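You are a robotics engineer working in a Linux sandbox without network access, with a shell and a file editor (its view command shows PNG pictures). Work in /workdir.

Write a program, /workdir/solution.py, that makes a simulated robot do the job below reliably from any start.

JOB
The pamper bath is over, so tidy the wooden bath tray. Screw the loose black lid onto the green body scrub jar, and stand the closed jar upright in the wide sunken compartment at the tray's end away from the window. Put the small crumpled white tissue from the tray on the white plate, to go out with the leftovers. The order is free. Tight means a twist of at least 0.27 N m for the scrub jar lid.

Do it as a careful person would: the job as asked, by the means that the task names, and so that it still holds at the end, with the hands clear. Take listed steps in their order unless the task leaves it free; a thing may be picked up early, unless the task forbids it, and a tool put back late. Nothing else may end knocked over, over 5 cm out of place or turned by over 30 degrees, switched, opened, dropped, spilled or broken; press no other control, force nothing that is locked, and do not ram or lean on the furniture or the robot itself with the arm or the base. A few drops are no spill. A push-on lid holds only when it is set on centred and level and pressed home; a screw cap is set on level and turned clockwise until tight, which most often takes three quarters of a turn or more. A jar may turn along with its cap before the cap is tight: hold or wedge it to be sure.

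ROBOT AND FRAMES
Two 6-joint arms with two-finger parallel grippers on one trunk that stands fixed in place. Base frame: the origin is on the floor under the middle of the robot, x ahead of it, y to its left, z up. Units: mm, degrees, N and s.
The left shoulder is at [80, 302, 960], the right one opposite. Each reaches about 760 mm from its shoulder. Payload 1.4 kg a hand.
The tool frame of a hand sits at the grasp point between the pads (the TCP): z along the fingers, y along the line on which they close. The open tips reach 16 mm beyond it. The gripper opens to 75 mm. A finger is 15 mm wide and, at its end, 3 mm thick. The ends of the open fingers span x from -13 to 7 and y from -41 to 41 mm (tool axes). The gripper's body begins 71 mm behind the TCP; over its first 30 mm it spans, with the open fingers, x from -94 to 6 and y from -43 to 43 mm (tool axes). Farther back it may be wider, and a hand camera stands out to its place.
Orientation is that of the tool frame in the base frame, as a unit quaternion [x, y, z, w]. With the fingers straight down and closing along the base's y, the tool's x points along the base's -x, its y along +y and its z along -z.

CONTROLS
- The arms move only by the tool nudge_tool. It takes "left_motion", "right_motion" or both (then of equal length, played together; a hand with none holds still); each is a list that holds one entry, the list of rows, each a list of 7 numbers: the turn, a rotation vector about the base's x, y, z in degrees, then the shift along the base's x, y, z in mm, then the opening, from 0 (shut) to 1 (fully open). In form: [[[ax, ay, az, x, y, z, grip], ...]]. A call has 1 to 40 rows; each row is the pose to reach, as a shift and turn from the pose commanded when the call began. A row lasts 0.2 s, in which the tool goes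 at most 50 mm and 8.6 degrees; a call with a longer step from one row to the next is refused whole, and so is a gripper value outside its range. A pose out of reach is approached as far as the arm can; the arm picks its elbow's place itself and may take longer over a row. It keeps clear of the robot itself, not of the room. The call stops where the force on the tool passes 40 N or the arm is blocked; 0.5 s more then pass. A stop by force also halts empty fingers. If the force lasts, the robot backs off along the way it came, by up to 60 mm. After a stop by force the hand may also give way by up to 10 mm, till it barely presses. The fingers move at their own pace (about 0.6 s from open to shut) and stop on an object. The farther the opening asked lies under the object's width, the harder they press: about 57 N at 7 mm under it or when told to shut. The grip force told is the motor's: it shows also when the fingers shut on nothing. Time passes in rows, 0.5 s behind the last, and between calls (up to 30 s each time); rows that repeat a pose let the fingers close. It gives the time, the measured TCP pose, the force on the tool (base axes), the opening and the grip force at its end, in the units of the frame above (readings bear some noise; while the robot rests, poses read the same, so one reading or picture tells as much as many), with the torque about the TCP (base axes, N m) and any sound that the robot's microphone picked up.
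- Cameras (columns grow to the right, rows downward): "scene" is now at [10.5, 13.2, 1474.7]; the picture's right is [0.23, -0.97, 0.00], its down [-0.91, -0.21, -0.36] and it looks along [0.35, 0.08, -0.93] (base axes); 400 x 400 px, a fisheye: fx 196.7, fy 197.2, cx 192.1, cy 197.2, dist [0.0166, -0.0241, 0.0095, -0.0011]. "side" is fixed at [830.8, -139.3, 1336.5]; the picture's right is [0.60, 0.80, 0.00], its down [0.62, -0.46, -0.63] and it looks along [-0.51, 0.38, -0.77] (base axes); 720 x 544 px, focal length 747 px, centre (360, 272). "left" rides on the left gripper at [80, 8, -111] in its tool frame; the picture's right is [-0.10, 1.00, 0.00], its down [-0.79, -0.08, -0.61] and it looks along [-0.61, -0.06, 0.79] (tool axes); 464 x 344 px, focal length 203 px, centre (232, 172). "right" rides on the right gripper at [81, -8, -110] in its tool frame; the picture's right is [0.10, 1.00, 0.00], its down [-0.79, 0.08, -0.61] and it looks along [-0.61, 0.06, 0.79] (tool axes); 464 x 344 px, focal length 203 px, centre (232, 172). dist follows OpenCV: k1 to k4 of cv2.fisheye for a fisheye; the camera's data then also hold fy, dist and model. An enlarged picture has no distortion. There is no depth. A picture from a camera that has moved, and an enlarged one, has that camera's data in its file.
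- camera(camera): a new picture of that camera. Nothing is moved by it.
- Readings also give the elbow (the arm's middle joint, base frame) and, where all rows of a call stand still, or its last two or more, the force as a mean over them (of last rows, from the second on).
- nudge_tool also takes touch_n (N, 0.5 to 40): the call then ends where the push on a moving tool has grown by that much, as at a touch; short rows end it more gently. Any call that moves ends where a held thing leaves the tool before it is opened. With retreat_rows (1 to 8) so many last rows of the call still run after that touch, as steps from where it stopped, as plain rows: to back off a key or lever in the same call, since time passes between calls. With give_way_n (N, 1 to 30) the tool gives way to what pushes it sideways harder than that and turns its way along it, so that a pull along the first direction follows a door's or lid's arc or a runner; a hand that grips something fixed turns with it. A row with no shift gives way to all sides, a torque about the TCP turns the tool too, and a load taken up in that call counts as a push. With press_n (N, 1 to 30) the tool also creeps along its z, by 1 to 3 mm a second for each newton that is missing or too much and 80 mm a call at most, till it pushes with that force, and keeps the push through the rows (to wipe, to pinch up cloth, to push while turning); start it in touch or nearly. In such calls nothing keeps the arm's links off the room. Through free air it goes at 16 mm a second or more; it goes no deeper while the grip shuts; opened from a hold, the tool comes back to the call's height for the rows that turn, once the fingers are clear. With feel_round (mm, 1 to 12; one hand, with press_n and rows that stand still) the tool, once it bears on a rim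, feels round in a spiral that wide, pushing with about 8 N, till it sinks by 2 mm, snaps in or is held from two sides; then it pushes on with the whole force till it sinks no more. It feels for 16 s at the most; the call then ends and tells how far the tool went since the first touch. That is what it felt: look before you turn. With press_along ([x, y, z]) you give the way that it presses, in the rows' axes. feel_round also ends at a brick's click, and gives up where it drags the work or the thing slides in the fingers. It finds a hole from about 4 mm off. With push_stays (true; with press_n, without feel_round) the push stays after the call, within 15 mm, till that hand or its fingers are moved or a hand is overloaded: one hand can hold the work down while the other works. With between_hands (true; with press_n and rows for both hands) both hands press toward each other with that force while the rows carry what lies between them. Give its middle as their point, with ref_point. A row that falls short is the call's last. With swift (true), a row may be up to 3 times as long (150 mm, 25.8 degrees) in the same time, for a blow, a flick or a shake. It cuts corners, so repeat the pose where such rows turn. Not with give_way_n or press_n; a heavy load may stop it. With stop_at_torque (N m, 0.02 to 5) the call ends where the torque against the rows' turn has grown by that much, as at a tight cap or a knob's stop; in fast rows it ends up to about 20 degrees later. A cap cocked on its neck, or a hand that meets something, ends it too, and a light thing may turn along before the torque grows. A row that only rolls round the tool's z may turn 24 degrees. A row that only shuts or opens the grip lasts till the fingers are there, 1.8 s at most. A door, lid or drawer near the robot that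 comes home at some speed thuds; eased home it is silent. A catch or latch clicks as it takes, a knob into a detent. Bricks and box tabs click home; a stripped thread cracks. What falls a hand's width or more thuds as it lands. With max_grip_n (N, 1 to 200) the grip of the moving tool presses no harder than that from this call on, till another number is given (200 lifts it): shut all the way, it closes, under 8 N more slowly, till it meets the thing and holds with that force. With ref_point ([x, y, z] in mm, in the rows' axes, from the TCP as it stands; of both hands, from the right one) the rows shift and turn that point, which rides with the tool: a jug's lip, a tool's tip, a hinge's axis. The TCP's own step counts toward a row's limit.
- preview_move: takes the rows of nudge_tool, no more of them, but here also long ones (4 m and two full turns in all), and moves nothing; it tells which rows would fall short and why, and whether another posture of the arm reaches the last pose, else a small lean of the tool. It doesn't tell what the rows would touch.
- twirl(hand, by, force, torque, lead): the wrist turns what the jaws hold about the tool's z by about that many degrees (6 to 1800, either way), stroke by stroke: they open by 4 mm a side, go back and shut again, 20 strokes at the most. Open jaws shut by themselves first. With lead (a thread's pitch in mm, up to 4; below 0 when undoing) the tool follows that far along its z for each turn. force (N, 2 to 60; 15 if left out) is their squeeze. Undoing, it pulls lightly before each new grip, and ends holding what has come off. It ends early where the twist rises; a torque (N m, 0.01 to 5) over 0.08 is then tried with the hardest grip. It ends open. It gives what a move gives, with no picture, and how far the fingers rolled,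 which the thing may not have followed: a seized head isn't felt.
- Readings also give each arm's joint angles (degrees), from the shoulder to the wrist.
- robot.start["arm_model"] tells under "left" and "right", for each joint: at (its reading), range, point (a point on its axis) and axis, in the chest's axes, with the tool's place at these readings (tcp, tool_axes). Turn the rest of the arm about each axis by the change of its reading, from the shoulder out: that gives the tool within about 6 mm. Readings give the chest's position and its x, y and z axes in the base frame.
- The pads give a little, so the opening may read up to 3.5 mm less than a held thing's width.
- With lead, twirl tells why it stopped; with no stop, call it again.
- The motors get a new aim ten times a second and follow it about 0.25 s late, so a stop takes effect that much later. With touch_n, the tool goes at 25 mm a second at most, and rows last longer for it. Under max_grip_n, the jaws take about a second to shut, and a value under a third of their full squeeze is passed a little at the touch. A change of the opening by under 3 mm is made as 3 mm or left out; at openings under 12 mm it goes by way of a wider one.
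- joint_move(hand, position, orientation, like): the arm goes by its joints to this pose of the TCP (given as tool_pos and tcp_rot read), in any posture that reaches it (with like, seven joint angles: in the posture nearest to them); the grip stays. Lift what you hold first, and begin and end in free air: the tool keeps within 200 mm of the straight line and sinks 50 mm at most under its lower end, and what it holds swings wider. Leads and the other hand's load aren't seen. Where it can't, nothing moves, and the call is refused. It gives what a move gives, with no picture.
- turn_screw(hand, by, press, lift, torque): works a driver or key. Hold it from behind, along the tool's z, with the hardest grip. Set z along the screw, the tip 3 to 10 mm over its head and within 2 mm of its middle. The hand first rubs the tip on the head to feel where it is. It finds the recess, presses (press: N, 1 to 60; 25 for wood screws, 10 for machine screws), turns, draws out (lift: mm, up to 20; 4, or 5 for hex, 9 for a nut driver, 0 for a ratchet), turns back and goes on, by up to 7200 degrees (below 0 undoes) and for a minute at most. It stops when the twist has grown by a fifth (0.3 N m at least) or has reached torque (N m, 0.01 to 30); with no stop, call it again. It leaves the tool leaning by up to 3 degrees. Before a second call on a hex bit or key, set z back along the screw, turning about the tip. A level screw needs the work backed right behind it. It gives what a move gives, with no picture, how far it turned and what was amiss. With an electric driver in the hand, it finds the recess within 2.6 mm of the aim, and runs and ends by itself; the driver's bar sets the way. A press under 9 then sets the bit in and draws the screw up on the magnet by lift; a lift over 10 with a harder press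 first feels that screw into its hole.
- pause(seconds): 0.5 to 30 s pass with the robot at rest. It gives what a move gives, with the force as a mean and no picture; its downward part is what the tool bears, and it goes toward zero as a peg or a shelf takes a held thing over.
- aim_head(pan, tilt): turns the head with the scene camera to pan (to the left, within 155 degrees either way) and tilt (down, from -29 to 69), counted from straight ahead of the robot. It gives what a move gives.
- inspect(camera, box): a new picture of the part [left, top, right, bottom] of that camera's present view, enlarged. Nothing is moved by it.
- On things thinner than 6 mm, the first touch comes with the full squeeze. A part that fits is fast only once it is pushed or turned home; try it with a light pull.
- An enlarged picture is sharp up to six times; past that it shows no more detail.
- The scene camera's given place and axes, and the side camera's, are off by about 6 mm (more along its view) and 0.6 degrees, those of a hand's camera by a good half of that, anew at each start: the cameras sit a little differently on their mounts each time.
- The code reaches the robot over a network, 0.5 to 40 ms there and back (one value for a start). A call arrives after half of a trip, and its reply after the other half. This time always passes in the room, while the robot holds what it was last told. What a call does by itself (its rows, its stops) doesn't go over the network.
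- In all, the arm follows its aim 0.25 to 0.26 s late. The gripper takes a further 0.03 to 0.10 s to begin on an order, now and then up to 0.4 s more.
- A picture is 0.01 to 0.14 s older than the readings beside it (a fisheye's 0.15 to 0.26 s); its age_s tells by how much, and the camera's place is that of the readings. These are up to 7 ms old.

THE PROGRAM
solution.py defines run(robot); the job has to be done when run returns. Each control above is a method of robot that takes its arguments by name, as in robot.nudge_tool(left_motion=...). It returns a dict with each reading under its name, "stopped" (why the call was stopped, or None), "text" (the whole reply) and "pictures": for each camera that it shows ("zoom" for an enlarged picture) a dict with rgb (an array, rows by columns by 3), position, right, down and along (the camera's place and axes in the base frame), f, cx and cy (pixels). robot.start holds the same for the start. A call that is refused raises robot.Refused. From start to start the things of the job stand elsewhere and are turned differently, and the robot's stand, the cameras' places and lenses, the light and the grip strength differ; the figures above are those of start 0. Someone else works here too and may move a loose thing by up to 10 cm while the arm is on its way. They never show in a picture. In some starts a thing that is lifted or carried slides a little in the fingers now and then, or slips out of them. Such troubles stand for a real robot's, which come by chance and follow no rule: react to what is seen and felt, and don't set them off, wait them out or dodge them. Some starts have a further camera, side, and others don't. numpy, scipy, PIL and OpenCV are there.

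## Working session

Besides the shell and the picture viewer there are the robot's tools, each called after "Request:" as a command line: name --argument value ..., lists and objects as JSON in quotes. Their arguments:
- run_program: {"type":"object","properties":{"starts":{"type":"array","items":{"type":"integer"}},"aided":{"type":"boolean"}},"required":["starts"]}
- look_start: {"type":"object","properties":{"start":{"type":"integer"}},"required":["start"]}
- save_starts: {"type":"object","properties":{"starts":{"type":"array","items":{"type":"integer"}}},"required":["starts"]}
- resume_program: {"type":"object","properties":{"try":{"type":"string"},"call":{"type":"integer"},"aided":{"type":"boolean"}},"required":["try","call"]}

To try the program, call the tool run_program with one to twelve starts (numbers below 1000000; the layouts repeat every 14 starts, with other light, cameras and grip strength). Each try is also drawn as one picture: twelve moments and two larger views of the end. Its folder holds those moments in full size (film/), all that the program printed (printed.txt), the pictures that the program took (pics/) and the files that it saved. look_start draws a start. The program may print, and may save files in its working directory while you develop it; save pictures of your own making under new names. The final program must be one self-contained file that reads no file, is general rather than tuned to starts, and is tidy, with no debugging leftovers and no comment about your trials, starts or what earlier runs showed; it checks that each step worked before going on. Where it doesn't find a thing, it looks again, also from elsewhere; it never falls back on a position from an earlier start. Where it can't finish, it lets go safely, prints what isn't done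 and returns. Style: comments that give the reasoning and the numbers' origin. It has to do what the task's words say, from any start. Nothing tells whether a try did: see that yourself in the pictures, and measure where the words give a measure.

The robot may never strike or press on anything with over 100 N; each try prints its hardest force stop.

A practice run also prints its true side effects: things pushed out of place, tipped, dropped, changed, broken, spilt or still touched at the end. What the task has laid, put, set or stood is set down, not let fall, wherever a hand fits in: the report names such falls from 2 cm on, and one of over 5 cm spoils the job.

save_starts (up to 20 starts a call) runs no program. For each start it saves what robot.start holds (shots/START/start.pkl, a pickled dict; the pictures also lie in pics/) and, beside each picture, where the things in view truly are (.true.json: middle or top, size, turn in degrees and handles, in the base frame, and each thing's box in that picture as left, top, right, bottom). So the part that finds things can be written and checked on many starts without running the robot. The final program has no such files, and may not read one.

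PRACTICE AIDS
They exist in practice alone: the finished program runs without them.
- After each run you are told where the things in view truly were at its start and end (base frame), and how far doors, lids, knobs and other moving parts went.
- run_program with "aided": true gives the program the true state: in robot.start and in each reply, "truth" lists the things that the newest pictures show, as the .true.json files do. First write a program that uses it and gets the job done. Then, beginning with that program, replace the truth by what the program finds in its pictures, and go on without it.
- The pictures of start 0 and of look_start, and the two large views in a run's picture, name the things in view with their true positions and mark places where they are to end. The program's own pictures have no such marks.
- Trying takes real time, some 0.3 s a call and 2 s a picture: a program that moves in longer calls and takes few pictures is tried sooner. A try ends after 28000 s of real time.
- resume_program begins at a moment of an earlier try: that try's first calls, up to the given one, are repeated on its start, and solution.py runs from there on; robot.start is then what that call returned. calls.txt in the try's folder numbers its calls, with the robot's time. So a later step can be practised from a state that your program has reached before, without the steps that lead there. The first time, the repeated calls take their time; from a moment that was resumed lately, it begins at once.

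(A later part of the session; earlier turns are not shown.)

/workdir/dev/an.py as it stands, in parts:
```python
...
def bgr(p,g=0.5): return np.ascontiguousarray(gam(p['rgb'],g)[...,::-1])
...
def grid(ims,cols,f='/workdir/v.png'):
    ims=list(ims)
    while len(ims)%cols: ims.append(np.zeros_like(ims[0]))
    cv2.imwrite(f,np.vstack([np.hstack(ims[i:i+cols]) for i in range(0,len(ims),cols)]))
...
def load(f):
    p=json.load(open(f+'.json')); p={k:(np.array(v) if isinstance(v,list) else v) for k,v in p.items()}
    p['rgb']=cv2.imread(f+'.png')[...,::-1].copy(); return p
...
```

Request:
run_program --starts '[5,22,7,0,34,11]' --aided true

```text
start 5: the program ran to its end; ended at 74 s after 45 calls; force stops 0; side effects: none; picture: runs/024_start5/film.png
truly, at the start (base frame, mm): body scrub jar middle [466.0, 151.0, 629.0], turned 169.0 degrees; bath tray's end compartment top [438.0, 28.0, 570.0], turned -45.0 degrees; crumpled tissue middle [665.0, 365.0, 604.0], turned -15.0 degrees; snack plate middle [643.0, 202.0, 598.0], turned -45.0 degrees; scrub jar lid middle [552.0, 71.0, 595.0], turned -45.0 degrees; orange slice middle [722.0, 334.0, 733.0], turned -52.0 degrees; crumpled wrapper middle [631.0, 328.0, 599.0], turned -35.0 degrees; wine glass middle [733.0, 345.0, 697.0], turned -45.0 degrees; lime slice middle [733.0, 346.0, 721.0], turned -50.0 degrees; cheese slice middle [677.0, 165.0, 606.0], turned -33.0 degrees; chocolate bar middle [691.0, 235.0, 604.0], turned -56.0 degrees; cheese slice middle [675.0, 165.0, 602.0], turned -38.0 degrees
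truly, at the end (base frame, mm): body scrub jar middle [466.0, 151.0, 629.0], turned 169.0 degrees; bath tray's end compartment top [438.0, 28.0, 570.0], turned -45.0 degrees; crumpled tissue middle [665.0, 365.0, 604.0], turned -15.0 degrees; snack plate middle [643.0, 202.0, 598.0], turned -45.0 degrees; crumpled wrapper middle [631.0, 328.0, 599.0], turned -35.0 degrees; lime slice middle [733.0, 346.0, 721.0], turned -50.0 degrees; wine glass middle [733.0, 345.0, 697.0], turned -45.0 degrees; orange slice middle [722.0, 334.0, 733.0], turned -52.0 degrees; bath tray middle [660.0, 250.0, 580.0], turned -45.0 degrees; chocolate bar middle [691.0, 235.0, 604.0], turned -56.0 degrees; soap bar middle [822.0, 326.0, 610.0], turned -48.0 degrees; soap dish middle [822.0, 326.0, 593.0], turned -48.0 degrees; cheese slice middle [675.0, 165.0, 602.0], turned -38.0 degrees; cheese slice middle [677.0, 165.0, 606.0], turned -33.0 degrees; rolled flannel middle [844.0, 412.0, 612.0], its own corners [[780.0, 453.0, 623.0], [797.0, 464.0, 617.0], [819.0, 480.0, 590.0], [806.0, 472.0, 590.0]], 15% lying open; rolled hand towel middle [891.0, 485.0, 663.0], its own corners [[839.0, 579.0, 611.0], [850.0, 559.0, 612.0], [836.0, 522.0, 590.0], [837.0, 517.0, 589.0]], 7% lying open
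truly, parts that move: wire book rest turns from 0 (shut) to 35 (open) degrees: -0 at the start, -0 to -0 on the way, -0 at the end
[1.3 0.4] [1.2] [1.2 1.8 0.9] [0.3] touch [461.8   6.5 587.4] [-5.8  5.7  8.3]
[10.3  7.1  5.9]

start 22: the program ran to its end; ended at 75 s after 46 calls; force stops 0; side effects: none; picture: runs/024_start22/film.png
truly, at the start (base frame, mm): body scrub jar middle [456.0, 177.0, 629.0], turned 50.0 degrees; bath tray's end compartment top [403.0, 64.0, 570.0], turned -45.0 degrees; crumpled tissue middle [629.0, 400.0, 604.0], turned -15.0 degrees; snack plate middle [608.0, 238.0, 598.0], turned -45.0 degrees; orange slice middle [687.0, 369.0, 733.0], turned -52.0 degrees; scrub jar lid middle [516.0, 106.0, 595.0], turned -45.0 degrees; crumpled wrapper middle [595.0, 363.0, 599.0], turned -35.0 degrees; wine glass middle [697.0, 380.0, 697.0], turned -45.0 degrees; lime slice middle [698.0, 381.0, 721.0], turned -50.0 degrees; orange slice middle [708.0, 390.0, 722.0], turned -44.0 degrees; chocolate bar middle [656.0, 270.0, 604.0], turned -56.0 degrees; bath tray middle [625.0, 286.0, 580.0], turned -45.0 degrees; cheese slice middle [642.0, 200.0, 606.0], turned -33.0 degrees; cheese slice middle [640.0, 201.0, 602.0], turned -38.0 degrees
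truly, at the end (base frame, mm): body scrub jar middle [456.0, 177.0, 629.0], turned 50.0 degrees; bath tray's end compartment top [403.0, 64.0, 570.0], turned -45.0 degrees; crumpled tissue middle [629.0, 400.0, 604.0], turned -15.0 degrees; snack plate middle [608.0, 238.0, 598.0], turned -45.0 degrees; crumpled wrapper middle [595.0, 363.0, 599.0], turned -35.0 degrees; lime slice middle [698.0, 381.0, 721.0], turned -50.0 degrees; wine glass middle [697.0, 380.0, 697.0], turned -45.0 degrees; orange slice middle [687.0, 369.0, 733.0], turned -52.0 degrees; orange slice middle [708.0, 390.0, 722.0], turned -44.0 degrees; bath tray middle [625.0, 286.0, 580.0], turned -45.0 degrees; chocolate bar middle [656.0, 270.0, 604.0], turned -56.0 degrees; soap bar middle [787.0, 361.0, 610.0], turned -48.0 degrees; soap dish middle [787.0, 361.0, 593.0], turned -48.0 degrees; cheese slice middle [640.0, 201.0, 602.0], turned -38.0 degrees; cheese slice middle [642.0, 200.0, 606.0], turned -33.0 degrees; rolled flannel middle [809.0, 447.0, 612.0], its own corners [[745.0, 489.0, 623.0], [762.0, 499.0, 617.0], [784.0, 515.0, 590.0], [771.0, 508.0, 590.0]], 15% lying open
truly, parts that move: wire book rest turns from 0 (shut) to 35 (open) degrees: -0 at the start, -0 to -0 on the way, -0 at the end
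[1.5 1.4 1.4] [1.3 2.2 2.6] [0.7] [0.7] touch [426.3  43.2 586.9] [-4.9  3.3  8. ]
[8.6 2.6 1.9]

start 7: the program ran to its end; ended at 81 s after 49 calls; force stops 0; side effects: none; picture: runs/024_start7/film.png
truly, at the start (base frame, mm): body scrub jar middle [402.0, 207.0, 629.0], turned -143.0 degrees; bath tray's end compartment top [368.0, 99.0, 570.0], turned -45.0 degrees; crumpled tissue middle [594.0, 436.0, 604.0], turned -15.0 degrees; snack plate middle [573.0, 273.0, 598.0], turned -45.0 degrees; orange slice middle [651.0, 404.0, 733.0], turned -52.0 degrees; crumpled wrapper middle [560.0, 399.0, 599.0], turned -35.0 degrees; wine glass middle [662.0, 416.0, 697.0], turned -45.0 degrees; lime slice middle [662.0, 416.0, 721.0], turned -50.0 degrees; scrub jar lid middle [481.0, 141.0, 595.0], turned -45.0 degrees; chocolate bar middle [621.0, 306.0, 604.0], turned -56.0 degrees; bath tray middle [590.0, 321.0, 580.0], turned -45.0 degrees; cheese slice middle [606.0, 235.0, 606.0], turned -33.0 degrees; cheese slice middle [605.0, 236.0, 602.0], turned -38.0 degrees
truly, at the end (base frame, mm): body scrub jar middle [402.0, 207.0, 629.0], turned -143.0 degrees; bath tray's end compartment top [368.0, 99.0, 570.0], turned -45.0 degrees; crumpled tissue middle [594.0, 436.0, 604.0], turned -15.0 degrees; snack plate middle [573.0, 273.0, 598.0], turned -45.0 degrees; crumpled wrapper middle [560.0, 399.0, 599.0], turned -35.0 degrees; bath tray middle [590.0, 321.0, 580.0], turned -45.0 degrees; lime slice middle [662.0, 416.0, 721.0], turned -50.0 degrees; wine glass middle [662.0, 416.0, 697.0], turned -45.0 degrees; orange slice middle [651.0, 404.0, 733.0], turned -52.0 degrees; chocolate bar middle [621.0, 306.0,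 604.0], turned -56.0 degrees; soap bar middle [752.0, 397.0, 610.0], turned -48.0 degrees; soap dish middle [752.0, 397.0, 593.0], turned -48.0 degrees; cheese slice middle [605.0, 236.0, 602.0], turned -38.0 degrees; cheese slice middle [606.0, 235.0, 606.0], turned -33.0 degrees; rolled flannel middle [774.0, 482.0, 612.0], its own corners [[710.0, 524.0, 623.0], [727.0, 534.0, 617.0], [748.0, 551.0, 590.0], [735.0, 543.0, 590.0]], 15% lying open; rolled hand towel middle [820.0, 556.0, 663.0], its own corners [[768.0, 650.0, 611.0], [780.0, 630.0, 612.0], [766.0, 593.0, 590.0], [766.0, 587.0, 589.0]], 7% lying open
truly, parts that move: wire book rest turns from 0 (shut) to 35 (open) degrees: -0 at the start, -0 to -0 on the way, -0 at the end
[1.6 0.4] [2.6 2.1 1.5] [1.4 2.7 2.2] [1.8 1.7 1.9] touch [389.1  78.1 588.2] [-3.9  2.5  8.6]
[5.6 2.5 2.5]

start 0: the program ran to its end; ended at 72 s after 44 calls; force stops 0; side effects: none; picture: runs/024_start0/film.png
truly, at the start (base frame, mm): body scrub jar middle [399.0, 214.0, 629.0], turned -152.0 degrees; bath tray's end compartment top [368.0, 99.0, 570.0], turned -45.0 degrees; crumpled tissue middle [594.0, 436.0, 604.0], turned -15.0 degrees; snack plate middle [573.0, 273.0, 598.0], turned -45.0 degrees; scrub jar lid middle [481.0, 141.0, 595.0], turned -45.0 degrees; crumpled wrapper middle [560.0, 399.0, 599.0], turned -35.0 degrees; orange slice middle [651.0, 404.0, 733.0], turned -52.0 degrees; wine glass middle [662.0, 416.0, 697.0], turned -45.0 degrees; lime slice middle [662.0, 416.0, 721.0], turned -50.0 degrees; cheese slice middle [606.0, 235.0, 606.0], turned -33.0 degrees; chocolate bar middle [621.0, 306.0, 604.0], turned -56.0 degrees; cheese slice middle [605.0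, 236.0, 602.0], turned -38.0 degrees; bath tray middle [590.0, 321.0, 580.0], turned -45.0 degrees
truly, at the end (base frame, mm): body scrub jar middle [399.0, 214.0, 629.0], turned -152.0 degrees; bath tray's end compartment top [368.0, 99.0, 570.0], turned -45.0 degrees; crumpled tissue middle [594.0, 436.0, 604.0], turned -15.0 degrees; snack plate middle [573.0, 273.0, 598.0], turned -45.0 degrees; crumpled wrapper middle [560.0, 399.0, 599.0], turned -35.0 degrees; lime slice middle [662.0, 416.0, 721.0], turned -50.0 degrees; orange slice middle [651.0, 404.0, 733.0], turned -52.0 degrees; wine glass middle [662.0, 416.0, 697.0], turned -45.0 degrees; bath tray middle [590.0, 321.0, 580.0], turned -45.0 degrees; chocolate bar middle [621.0, 306.0, 604.0], turned -56.0 degrees; soap bar middle [752.0, 397.0, 610.0], turned -48.0 degrees; soap dish middle [752.0, 397.0, 593.0], turned -48.0 degrees; cheese slice middle [605.0, 236.0, 602.0], turned -38.0 degrees; cheese slice middle [606.0, 235.0, 606.0], turned -33.0 degrees; rolled flannel middle [774.0, 482.0, 612.0], its own corners [[710.0, 524.0, 623.0], [727.0, 534.0, 617.0], [748.0, 551.0, 590.0], [735.0, 543.0, 590.0]], 15% lying open; rolled hand towel middle [820.0, 556.0, 663.0], its own corners [[768.0, 650.0, 611.0], [780.0, 630.0, 612.0], [766.0, 593.0, 590.0], [766.0, 587.0, 589.0]], 7% lying open
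truly, parts that move: wire book rest turns from 0 (shut) to 35 (open) degrees: -0 at the start, -0 to -0 on the way, -0 at the end
[0.9] [1.5 1.4 1.8] [1.1] [0.8] touch [389.6  78.1 584.7] [-3.3  2.5  8.8]
[5.6 2.4 0.9]

start 34: the program ran to its end; ended at 81 s after 48 calls; force stops 0; side effects: none; picture: runs/024_start34/film.png
truly, at the start (base frame, mm): body scrub jar middle [486.0, 141.0, 629.0], turned 140.0 degrees; bath tray's end compartment top [438.0, 28.0, 570.0], turned -45.0 degrees; crumpled tissue middle [665.0, 365.0, 604.0], turned -15.0 degrees; snack plate middle [643.0, 202.0, 598.0], turned -45.0 degrees; scrub jar lid middle [552.0, 71.0, 595.0], turned -45.0 degrees; crumpled wrapper middle [631.0, 328.0, 599.0], turned -35.0 degrees; orange slice middle [722.0, 334.0, 733.0], turned -52.0 degrees; wine glass middle [733.0, 345.0, 697.0], turned -45.0 degrees; lime slice middle [733.0, 346.0, 721.0], turned -50.0 degrees; orange slice middle [743.0, 355.0, 722.0], turned -44.0 degrees; chocolate bar middle [691.0, 235.0, 604.0], turned -56.0 degrees; bath tray middle [660.0, 250.0, 580.0], turned -45.0 degrees; cheese slice middle [677.0, 165.0, 606.0], turned -33.0 degrees; cheese slice middle [675.0, 165.0, 602.0], turned -38.0 degrees
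truly, at the end (base frame, mm): body scrub jar middle [486.0, 141.0, 629.0], turned 140.0 degrees; bath tray's end compartment top [438.0, 28.0, 570.0], turned -45.0 degrees; crumpled tissue middle [665.0, 365.0, 604.0], turned -15.0 degrees; snack plate middle [643.0, 202.0, 598.0], turned -45.0 degrees; crumpled wrapper middle [631.0, 328.0, 599.0], turned -35.0 degrees; lime slice middle [733.0, 346.0, 721.0], turned -50.0 degrees; orange slice middle [722.0, 333.0, 735.0], turned -52.0 degrees; wine glass middle [733.0, 345.0, 697.0], turned -45.0 degrees; orange slice middle [743.0, 355.0, 722.0], turned -44.0 degrees; bath tray middle [660.0, 250.0, 580.0], turned -45.0 degrees; chocolate bar middle [691.0, 235.0, 604.0], turned -56.0 degrees; soap bar middle [822.0, 326.0, 610.0], turned -48.0 degrees; soap dish middle [822.0, 326.0, 593.0], turned -48.0 degrees; cheese slice middle [675.0, 165.0, 602.0], turned -38.0 degrees; cheese slice middle [677.0, 165.0, 606.0], turned -33.0 degrees; rolled flannel middle [844.0, 412.0, 611.0], its own corners [[780.0, 453.0, 623.0], [797.0, 464.0, 617.0], [819.0, 480.0, 590.0], [806.0, 472.0, 590.0]], 15% lying open
truly, parts that move: wire book rest turns from 0 (shut) to 35 (open) degrees: -0 at the start, -0 to -0 on the way, -0 at the end
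[4.4 3.8 1.3] [1.9 2.  2.5] [0.8] [2.5 2.  1.1] touch [463.    4.5 583.7] [-2.3  1.7  6.4]
[8.  2.7 1.8]

start 11: the program ran to its end; ended at 75 s after 46 calls; force stops 0; side effects: none; picture: runs/024_start11/film.png
truly, at the start (base frame, mm): body scrub jar middle [417.0, 174.0, 629.0], turned 61.0 degrees; bath tray's end compartment top [403.0, 64.0, 570.0], turned -45.0 degrees; crumpled tissue middle [629.0, 400.0, 604.0], turned -15.0 degrees; snack plate middle [608.0, 238.0, 598.0], turned -45.0 degrees; crumpled wrapper middle [595.0, 363.0, 599.0], turned -35.0 degrees; scrub jar lid middle [516.0, 106.0, 595.0], turned -45.0 degrees; orange slice middle [687.0, 369.0, 733.0], turned -52.0 degrees; wine glass middle [697.0, 380.0, 697.0], turned -45.0 degrees; lime slice middle [698.0, 381.0, 721.0], turned -50.0 degrees; orange slice middle [708.0, 390.0, 722.0], turned -44.0 degrees; bath tray middle [625.0, 286.0, 580.0], turned -45.0 degrees; chocolate bar middle [656.0, 270.0, 604.0], turned -56.0 degrees; cheese slice middle [642.0, 200.0, 606.0], turned -33.0 degrees; cheese slice middle [640.0, 201.0, 602.0], turned -38.0 degrees
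truly, at the end (base frame, mm): body scrub jar middle [417.0, 174.0, 629.0], turned 61.0 degrees; bath tray's end compartment top [403.0, 64.0, 570.0], turned -45.0 degrees; crumpled tissue middle [629.0, 400.0, 604.0], turned -15.0 degrees; snack plate middle [608.0, 238.0, 598.0], turned -45.0 degrees; crumpled wrapper middle [595.0, 363.0, 599.0], turned -35.0 degrees; bath tray middle [625.0, 286.0, 580.0], turned -45.0 degrees; lime slice middle [698.0, 381.0, 721.0], turned -50.0 degrees; wine glass middle [697.0, 380.0, 697.0], turned -45.0 degrees; orange slice middle [687.0, 369.0, 733.0], turned -52.0 degrees; orange slice middle [708.0, 390.0, 722.0], turned -44.0 degrees; chocolate bar middle [656.0, 270.0, 604.0], turned -56.0 degrees; soap bar middle [787.0, 361.0, 610.0], turned -48.0 degrees; soap dish middle [787.0, 361.0, 593.0], turned -48.0 degrees; cheese slice middle [640.0, 201.0, 602.0], turned -38.0 degrees; cheese slice middle [642.0, 200.0, 606.0], turned -33.0 degrees; rolled flannel middle [809.0, 447.0, 612.0], its own corners [[745.0, 489.0, 623.0], [762.0, 499.0, 617.0], [784.0, 515.0, 590.0], [771.0, 508.0, 590.0]], 15% lying open
truly, parts that move: wire book rest turns from 0 (shut) to 35 (open) degrees: -0 at the start, -0 to -0 on the way, -0 at the end
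[2.  1.3 2.4] [1.4 0.3] [0.9] [1.6 1.1] touch [425.7  43.1 586.9] [-4.8  4.3  7.1]
[9.5 2.1 2.2]
```

```bash
cd /workdir && ls && cat src/10_head.py src/20_arm.py
```

```text
dev
m_scene.png
mk
mont.py
pics
runs
shots
solution.py
src
start0
tools_truth.py
v.png
v2.png
"""Tidy the bath tray: close the scrub jar, stand it in the end compartment, put the tissue on the plate."""
import cv2
import numpy as np
from scipy.optimize import least_squares
from scipy.spatial.transform import Rotation

UP = np.array([0.0, 0.0, 1.0])


class Trouble(Exception):
    """A step did not work out."""


def level(heading):
    """Horizontal unit vector at this azimuth."""
    return np.array([np.cos(np.radians(heading)), np.sin(np.radians(heading)), 0.0])


def azimuth(vector):
    return np.degrees(np.arctan2(vector[1], vector[0]))


def turn(vector):
    """Rotation by a rotation vector in degrees."""
    return Rotation.from_rotvec(vector, degrees=True)


def attitude(heading, lean):
    """Tool orientation with its camera facing `heading` and the fingers swung `lean` from straight down that way."""
    return turn(heading * UP) * turn([0, 180 - lean, 0])


def at_height(point, z):
    return np.array([point[0], point[1], z], float)


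# ---------------------------------------------------------------- arms

JOINTS = [0, 1, 3, 4, 5, 6]                       # the model's third joint is fixed
STIFFNESS = np.radians([80, 80, 80, 10, 10, 10])  # N m per degree that a joint lies off its command
PLAY = np.array([0.18, 0.75, 0.27, 0.25, 0.3, 0.3])  # degrees by which friction makes a moving joint trail


class Chain:
    """Kinematics of one arm, from the robot's own model."""

    def __init__(self, model, chest):
        self.at = np.array(model["at"])[JOINTS]
        self.limits = np.array(model["range"])[JOINTS]
        self.points = np.array(model["point"])[JOINTS] + chest
        axes = np.array(model["axis"])[JOINTS]
        self.axes = axes / np.linalg.norm(axes, axis=1)[:, None]
        self.tcp = np.array(model["tcp"]) + chest
        self.tool = Rotation.from_matrix(np.array(model["tool_axes"]).T)

    def forward(self, joints):
        """Tool position, orientation and Jacobian (per radian, in metres)."""
        rot, shift, points, axes = np.eye(3), np.zeros(3), [], []
        for point, axis, angle in zip(self.points, self.axes, np.radians(joints - self.at)):
            points.append(rot @ point + shift)
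            axes.append(rot @ axis)
            step = cv2.Rodrigues(axis * angle)[0]
            shift = shift + rot @ (point - step @ point)
            rot = rot @ step
        tcp = rot @ self.tcp + shift
        jacobian = np.hstack([np.cross(axes, tcp - np.array(points)) / 1000, axes]).T
        return tcp, Rotation.from_matrix(rot) * self.tool, jacobian

    def inverse(self, position, orientation, near):
        """The joints closest to `near` that reach the pose, or None."""
        joints = np.array(near, float)
        for _ in range(50):
            tcp, rot, jacobian = self.forward(joints)
            error = np.r_[(position - tcp) / 1000, (orientation * rot.inv()).as_rotvec()]
            if np.linalg.norm(error) < 1e-5:
                return joints
            step = np.linalg.solve(jacobian.T @ jacobian + 1e-6 * np.eye(6), jacobian.T @ error)
            joints += np.clip(np.degrees(step), -12, 12)
        return None

    def margin(self, joints):
        """Degrees left to the nearest joint limit."""
        if joints is None:
            return -np.inf
        return min((joints - self.limits[:, 0]).min(), (self.limits[:, 1] - joints).min())


def eased(steps):
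    """Fractions of a way, at most 1 / steps apart, that start and end softly: the arm overshoots a sudden stop."""
    count = int(np.ceil(steps)) + 3
    speed = np.minimum(1, np.minimum(np.arange(count) + 0.5, count - np.arange(count) - 0.5) / 3)
    return np.cumsum(speed) / speed.sum()


class Arm:
    """One arm, steered in true coordinates.

    Its readings are off by some millimetres and degrees, which the hand's camera measures (`skew`, `offset`).
    Its joints trail their command by friction and load, so the command is led by just that much.
    """

    def __init__(self, robot, side):
        self.robot, self.side, self.reply = robot, side, robot.start
        self.chain = Chain(robot.start["arm_model"][side], np.array(robot.start["chest position"]))
        self.skew, self.offset = Rotation.identity(), np.zeros(3)
        self.mount = np.zeros(3)      # how far the camera sits off its stated place, in tool axes
        self.opening = 1.0
        self.command = self.joints()
        self.bias = np.zeros(6)       # steady lag of the joints, as under a carried weight
        self.push = np.zeros(3)       # force that the tool is made to exert

    def read(self, name):
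        return np.array(self.reply[f"{self.side}_{name}"])

    @property
    def position(self):
        return self.read("tool_pos") + self.offset

    @property
    def orientation(self):
        return self.skew * Rotation.from_quat(self.read("tcp_rot"))

    @property
    def heading(self):
        return azimuth(self.orientation.apply([0, 1, 0])) - 90

    def to_world(self, point):
        return self.position + self.orientation.apply(point)

    def to_tool(self, point):
        return self.orientation.inv().apply(point - self.position)

    def joints(self):
        # The pose is read more finely than the joint angles are.
        angles = self.read("joint angles")[JOINTS]
        exact = self.chain.inverse(self.read("tool_pos"), Rotation.from_quat(self.read("tcp_rot")), angles)
        return angles if exact is None else exact

    def solve(self, position, orientation, near=None):
        near = self.joints() if near is None else near
        return self.chain.inverse(position - self.offset, self.skew.inv() * orientation, near)

    def bend(self, joints, force):
        """Degrees by which the joints give way when the tool exerts this force."""
        return self.chain.forward(joints)[2][:3].T @ force / STIFFNESS

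    def send(self, commands, **options):
        """Play joint commands as rows; a stop leaves the command where the force reading says it is."""
        for first in range(0, len(commands), 40):
            origin, frame, _ = self.chain.forward(self.command)
            rows = []
            for joints in commands[first:first + 40]:
                position, orientation, _ = self.chain.forward(joints)
                rotation = (orientation * frame.inv()).as_rotvec(degrees=True)
                rows.append([float(x) for x in (*rotation, *(position - origin), self.opening)])
            self.reply = self.robot.nudge_tool(**{f"{self.side}_motion": [rows]}, **options)
            self.command = joints
            if self.reply["stopped"]:
                now = self.joints()
                wrench = np.r_[self.read("ft_force"), self.read("ft_torque")]
                self.command = now - self.chain.forward(now)[2].T @ wrench / STIFFNESS
                self.bias, self.push = np.zeros(6), np.zeros(3)
                raise Trouble(f"the {self.side} arm was stopped: {self.reply['stopped']}")

    def follow(self, poses, push=0.0, touching=False):
        """Pass through the poses, one a row, while the downward push fades over to `push` newtons."""
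        joints = self.joints()
        lag = self.command - joints - self.bias - self.bend(joints, self.push)
        play = np.clip(lag, -PLAY, PLAY)
        excess, commands, travel = lag - play, [], np.zeros(6)
        for i, (position, orientation) in enumerate(poses):
            ahead = self.solve(position, orientation, joints)
            if self.chain.margin(ahead) < 0.5 or np.abs(ahead - joints).max() > 25:
                raise Trouble(f"the {self.side} arm does not reach {position.round()}")
            step, joints = ahead - joints, ahead
            # The lead swings over quickly when a joint reverses; `travel` is its way since then.
            play = np.clip(play + 8 * step, -PLAY, PLAY)
            travel = np.where(step * travel < 0, 0, travel) + step
            share = min(1.0, (i + 1) / min(len(poses), 5))
            force = self.push + (-push * UP - self.push) * share
            commands.append(joints + self.bias + play + excess * (1 - share) + self.bend(joints, force))
        self.push = -push * UP
        self.send(commands + commands[-1:])
        if not push and not touching:
            # Only joints that were really sliding tell their steady lag; the others may just be stuck.
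            miss = joints - self.joints()
            self.bias = np.clip(self.bias + miss * np.where(np.abs(travel) > 0.3, 0.6, 0.3), -2.5, 2.5)

    def go(self, position, orientation=None, speed=30.0, **options):
        """Go straight to a pose, at up to `speed` mm a row."""
        start, frame = self.position, self.orientation
        way = np.asarray(position) - start
        swing = np.zeros(3) if orientation is None else (orientation * frame.inv()).as_rotvec(degrees=True)
        steps = max(np.linalg.norm(way) / speed, np.linalg.norm(swing) / 6.5)
        self.follow([(start + way * s, turn(swing * s) * frame) for s in eased(steps)], **options)

    def settle(self, position, orientation=None, within=1.5, speed=8.0, tries=4):
        """Go to a pose in free air and correct until the reading agrees; returns what error is left."""
        orientation = self.orientation if orientation is None else orientation
        for _ in range(tries):
            self.go(position, orientation, speed)
            if np.linalg.norm(self.position - position) < within:
                break
        return np.linalg.norm(self.position - position)

    def jaws(self, opening, **options):
        self.opening = opening
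        self.send([self.command] * 2, **options)

    def rest(self):
        self.reply = self.robot.pause(seconds=0.5)
```

```bash
cd /workdir && cat dev/e18.py && cat dev/an.py && cat dev/a2.py && cat mont.py
```

```text
import pickle
np.set_printoptions(precision=1,suppress=True,linewidth=160)
S2=np.sqrt(.5)
def run(robot):
    s=robot.start; Rr=Arm(robot,'right'); L=Arm(robot,'left'); log={}
    T={t['name']:t for t in s['truth']}; o=np.array(T["bath tray's end compartment"]['top'])-[368,99,570]; k=round(o[0]/35.36); o=np.array([35.36*k,-35.36*k,0])
    tr=lambda u,v,z: np.array([589.8+S2*(u+v),320.8+S2*(v-u),z])+o
    def shot(tag,A,*boxes):
        ps=[robot.camera(camera=A.side)['pictures'][A.side] if b is None else robot.inspect(camera=A.side,box=list(b))['pictures']['zoom'] for b in boxes]
        log[tag]=({k:v for k,v in A.reply.items() if k!='pictures'},ps)
    def st(A,p,R):
        es=[]
        for i in range(3):
            A.go(p,R,10); es.append(np.linalg.norm(A.position-p))
            if es[-1]<1.2: break
        print(np.array(es),end=' ')
    Z=(116,20,348,192); TB=(150,90,314,212)
    Rr.go([330,-300,850],attitude(20,0)); L.go([260,520,880],attitude(20,0))
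    r=robot.aim_head(pan=22,tilt=59)
    log['wide']=robot.inspect(camera='scene',box=[120,120,270,270])['pictures']['zoom']
    Rr.opening=0.6; Rr.go(tr(20,-300,740)-level(60)*170,attitude(60,10)); shot('rtip',Rr,None,TB); Rr.opening=1; Rr.go([330,-300,850],attitude(20,0))
    L.go(tr(-10,-240,800),attitude(-30,0)); shot('over',L,None)
    L.opening=0.6; L.go(tr(10,-60,720)-level(-15)*110,attitude(-15,8)); shot('tip',L,None,TB); L.opening=1
    jar=np.array(T['body scrub jar']['centre']); jar[2]=0
    L.go(jar+[0,0,735],attitude(-45,5)); st(L,jar+[0,0,708],attitude(-45,5)); shot('jar',L,None,Z)
    L.go(jar+[0,0,750]); st(L,tr(10,-313,715),attitude(-45,5)); shot('comp',L,None)
    L.go(tr(0,-313,730),attitude(50,12)); st(L,tr(10,-313,700),attitude(65,12)); shot('comp2',L,None)
    R=attitude(10,22 if k==2 else 12); L.go(tr(50,-290,720),R); st(L,tr(55,-240,700),R); shot('lid',L,None,Z)
    L.go(tr(30,-300,700),attitude(-30,8)); L.opening=0; L.go(tr(30,-312,600)); L.reply=robot.nudge_tool(left_motion=[[[0,0,0,0,0,0,0]]*15],press_n=3,press_along=[0,0,-1]); print('touch',L.position,L.read('ft_force')); shot('touch',L,None)
    L.command=L.joints(); L.go(tr(30,-312,720)); L.go(tr(-30,-240,780));  L.opening=1
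    ts=np.array(T['crumpled tissue']['centre'])
    L.go(at_height(ts,760)-level(-10)*190,attitude(-10,10)); shot('tissue0',L,None,Z)
    R=attitude(-20,56); L.go(ts-R.apply([0,0,170])+[0,0,40],R); st(L,ts-R.apply([0,0,60])+[0,0,15],R); shot('tissue',L,None,Z)
    pickle.dump((s,log),open('log.pkl','wb'))
import numpy as np, cv2, pickle, sys
from scipy.spatial.transform import Rotation as Rot
from scipy.optimize import least_squares
np.set_printoptions(precision=2,suppress=True,linewidth=160)
def M(p): return np.array([p['right'],p['down'],p['along']],float)
def proj(p,X):
    c=(np.asarray(X,float)-p['position'])@M(p).T
    return c[...,:2]/c[...,2:]*p['f']+[p['cx'],p['cy']]
def circ(c,r,n=90):
    a=np.linspace(0,2*np.pi,n,endpoint=False)
    return np.array(c)+np.c_[r*np.cos(a),r*np.sin(a),0*a]
def gam(im,g=0.5): return (255*(im/255.)**g).astype(np.uint8)
def bgr(p,g=0.5): return np.ascontiguousarray(gam(p['rgb'],g)[...,::-1])
def dots(im,uv,col=(0,255,0)):
    for u,v in uv:
        if 0<=u<im.shape[1]-1 and 0<=v<im.shape[0]-1: im[int(v),int(u)]=col
def grid(ims,cols,f='/workdir/v.png'):
    ims=list(ims)
    while len(ims)%cols: ims.append(np.zeros_like(ims[0]))
    cv2.imwrite(f,np.vstack([np.hstack(ims[i:i+cols]) for i in range(0,len(ims),cols)]))
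import json
def load(f):
    p=json.load(open(f+'.json')); p={k:(np.array(v) if isinstance(v,list) else v) for k,v in p.items()}
    p['rgb']=cv2.imread(f+'.png')[...,::-1].copy(); return p
def trayX(c,u,v,z):
    u,v,z=np.broadcast_arrays(u,v,z); s=np.sqrt(.5)
    return np.stack([c[0]+s*(u+v),c[1]+s*(v-u),z],-1)
def rect(p,c,z,ur,vr,sc=3,g=0.5,gridstep=20):
    V,U=np.meshgrid(np.arange(vr[0],vr[1],1/sc),np.arange(ur[0],ur[1],1/sc))
    uv=proj(p,trayX(c,U,V,z)).astype(np.float32)-0.5
    im=cv2.remap(bgr(p,g),uv[...,0],uv[...,1],cv2.INTER_LINEAR)
    if gridstep:
        for v in range(vr[0],vr[1],gridstep):
            cv2.putText(im,str(v),(int((v-vr[0])*sc),10),0,0.35,(0,255,255))
            for u in range(ur[0],ur[1],gridstep):
                cv2.circle(im,(int((v-vr[0])*sc),int((u-ur[0])*sc)),1,(0,255,255),-1)
        for u in range(ur[0],ur[1],gridstep): cv2.putText(im,str(u),(0,int((u-ur[0])*sc)),0,0.35,(0,255,255))
    return im
GRIP=np.array([[100,344],[98,240],[150,190],[186,141],[196,146],[196,255],[245,255],[245,232],[288,230],[286,135],[298,135],[335,175],[410,235],[400,275],[375,344]])
def moved(p,x,piv):
    R=Rot.from_rotvec(x[:3],degrees=True); q=dict(p)
    q['position']=piv+R.apply(p['position']-piv)+x[3:6]
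    for k in('right','down','along'): q[k]=R.apply(p[k])
    return q
def lum(p):
    if 'lum' not in p: p['lum']=cv2.GaussianBlur(np.sqrt(p['rgb'].astype(np.float32).mean(2)+2),(0,0),0.7)
    return p['lum']
def samp(im,uv): return cv2.remap(im,(uv[...,0]-0.5).astype(np.float32),(uv[...,1]-0.5).astype(np.float32),cv2.INTER_LINEAR,borderMode=cv2.BORDER_REPLICATE)
def search(p,q,P,Tn,Out,reach,full=None):
    """edge points, brighter toward Out"""
    uv=proj(q,P); t=proj(q,P+Tn*0.5)-uv; n=np.c_[t[:,1],-t[:,0]]; n/=np.linalg.norm(n,axis=1)[:,None]
    n*=np.sign(((proj(q,P+Out*0.5)-uv)*n).sum(1))[:,None]
    ok=((P-q['position'])@q['along']>30)&(uv>3).all(1)&(uv[:,0]<461)&(uv[:,1]<341)
    if full is not None:
        fu=(uv-[p['cx'],p['cy']])/p['f']*full['f']+[full['cx'],full['cy']]
        ok&=np.array([cv2.pointPolygonTest(GRIP.astype(np.float32),(float(a),float(b)),True)<-5 for a,b in np.nan_to_num(fu)])
    s=np.arange(-reach-1,reach+1.01,0.5); tt=np.c_[-n[:,1],n[:,0]]
    pr=sum(samp(lum(p),uv[:,None]+s[None,:,None]*n[:,None]+k*tt[:,None]) for k in(-1,0,1))/3
    g=pr[:,2:]-pr[:,:-2]; s=s[1:-1]; i=g[:,1:-1].argmax(1)+1; r=np.arange(len(P))
    a,b,c=g[r,i-1],g[r,i],g[r,i+1]; d=s[i]+0.5*np.clip(0.5*(a-c)/(a-2*b+c-1e-9),-1,1)
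    ok&=b>0.5
    return uv+n*d[:,None],n,ok
from an import *
def model(c,pl,G,cam):
    s=np.sqrt(.5); U=np.array([s,-s,0]); V=np.array([s,s,0]); out=[]
    cu=(cam-[*c,0])@U; cvv=(cam-[*c,0])@V
    a=np.linspace(0,2*np.pi,80,endpoint=False); rad=np.c_[np.cos(a),np.sin(a),0*a]
    out.append((np.array([pl[0]+G['px'],pl[1]+G['py'],G['pz']])+G['pr']*rad,np.c_[-rad[:,1],rad[:,0],0*a],-rad))
    v=np.r_[np.arange(-395,-105,8),np.arange(-15,100,8)]
    for sg,k in((-1,'ul'),(1,'ur')):
        if sg*cu<115: out.append((trayX(c,G[k],v,600),np.tile(V,(len(v),1)),np.tile(sg*U,(len(v),1))))
    u=np.arange(-108,109,8)
    if cvv>-400: out.append((trayX(c,u,G['ve'],600),np.tile(U,(len(u),1)),np.tile(-V,(len(u),1))))
    return [np.vstack(x) for x in zip(*out)]
G0=dict(px=0,py=0,pz=608.5,pr=97,ul=-115,ur=115,ve=-402)
def fit(ps,tcp,c,pl,G):
    p=ps[0]; P,Tn,Out=model(c,pl,G,p['position']); best=None
    rng=np.random.default_rng(0)
    for trial in range(6):
        x=np.r_[rng.normal(0,2.5,3)*(trial>0),0,0,0]
        for reach,use in((16,1),(10,1),(5,1),(3,2),(2,2)):
            E=[search(a,moved(a,x,tcp),P,Tn,Out,reach*(1+j),p) for j,a in enumerate(ps[:use])]
            def res(x): return np.concatenate([((proj(moved(a,x,tcp),P)-m)*n).sum(1)[ok] for a,(m,n,ok) in zip(ps,E)]+[x[3:]*(0.3 if reach>6 else 0.01)])
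            r=least_squares(res,x,loss='cauchy',f_scale=reach/6); x=r.x
        sc=(abs(r.fun)<0.5).sum()
        if best is None or sc>best[0]: best=(sc,x,E,r.fun)
    return best
if __name__=='__main__':
  ALL=[]
  for s in (0,3,5):
    st,log=pickle.load(open(f'/workdir/runs/004_start{s}/log.pkl','rb'))
    T={t['name']:t for t in st['truth']}; k={0:0,3:1,5:2}[s]
    c=np.array([589.8,320.8])+k*np.array([35.36,-35.36]); pl=c+[-17.0,-48.0]
    for tag,rep,ps in log:
        tcp=np.array(rep['left_tool_pos'])
        sc,x,E,f=fit(ps,tcp,c,pl,G0)
        ALL.append([s,tag,rep,ps,tcp,c,pl,x,E])
  keys=['px','py','pz','pr','ul','ur']
  def res(z):
      G=dict(G0,**dict(zip(keys,z))); o=[]
      for i,(s,tag,rep,ps,tcp,c,pl,x,E) in enumerate(ALL):
          P=model(c,pl,G,ps[0]['position'])[0]; x=z[len(keys)+6*i:][:6]
          o+=[((proj(moved(a,x,tcp),P)-m)*n).sum(1)[ok] for a,(m,n,ok) in zip(ps,E)]+[x[3:]*0.02]
      return np.concatenate(o+[(z[:2])*5,[(z[3]-97)*5]])
  r=least_squares(res,np.r_[[G0[k] for k in keys],np.concatenate([a[7] for a in ALL])],loss='cauchy',f_scale=0.4,max_nfev=15)
  print(dict(zip(keys,r.x.round(2))),np.median(abs(r.fun)))
  for i,a in enumerate(ALL):
      x=r.x[len(keys)+6*i:][:6]; Rt=Rot.from_quat(a[2]['left_tcp_rot']); a[7]=x
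      print(a[0],a[1],'rot',x[:3].round(1),'shift',x[3:].round(1),' tool',Rt.inv().apply(x[:3]).round(1),Rt.inv().apply(x[3:]).round(1))
  pickle.dump([(a[0],a[1],a[2],a[7]) for a in ALL],open('/workdir/dev/err.pkl','wb'))
import cv2,numpy as np,sys,glob
# usage: mont.py cols width gamma files...
cols=int(sys.argv[1]); W=int(sys.argv[2]); g=float(sys.argv[3]); fs=sys.argv[4:]
ims=[]
for f in fs:
    im=cv2.imread(f); im=(255*(im/255.)**g).astype(np.uint8)
    im=cv2.resize(im,(W,int(W*im.shape[0]/im.shape[1])),interpolation=cv2.INTER_AREA)
    cv2.putText(im,f.split('/')[-1][:-4],(3,12),0,0.4,(0,255,255),1); ims.append(im)
H=max(i.shape[0] for i in ims)
ims=[np.vstack([i,np.zeros((H-i.shape[0],W,3),np.uint8)]) for i in ims]
while len(ims)%cols: ims.append(np.zeros_like(ims[0]))
cv2.imwrite('/workdir/v.png',np.vstack([np.hstack(ims[i:i+cols]) for i in range(0,len(ims),cols)]))
```

```bash
cd /workdir && cat > dev/v1.py <<'E'
from an import *
import sys
tags=sys.argv[1].split(','); idx=int(sys.argv[2])
ims=[]
for s in (5,22,7,0,34,11):
    st,log=pickle.load(open(f'/workdir/runs/024_start{s}/log.pkl','rb'))
    for tag in tags:
        p=log['wide'] if tag=='wide' else log[tag][1][idx]
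        im=bgr(p); cv2.putText(im,f'{s} {tag}',(3,12),0,0.45,(0,255,255)); ims.append(im)
        print(s,tag,im.shape,round(p['f']),end='; ')
grid(ims,3)
E
cd dev && python3 v1.py wide 0
```

```text
5 wide (400, 400, 3) 473; 22 wide (400, 400, 3) 473; 7 wide (400, 400, 3) 473; 0 wide (400, 400, 3) 473; 34 wide (400, 400, 3) 473; 11 wide (400, 400, 3) 473; 
```

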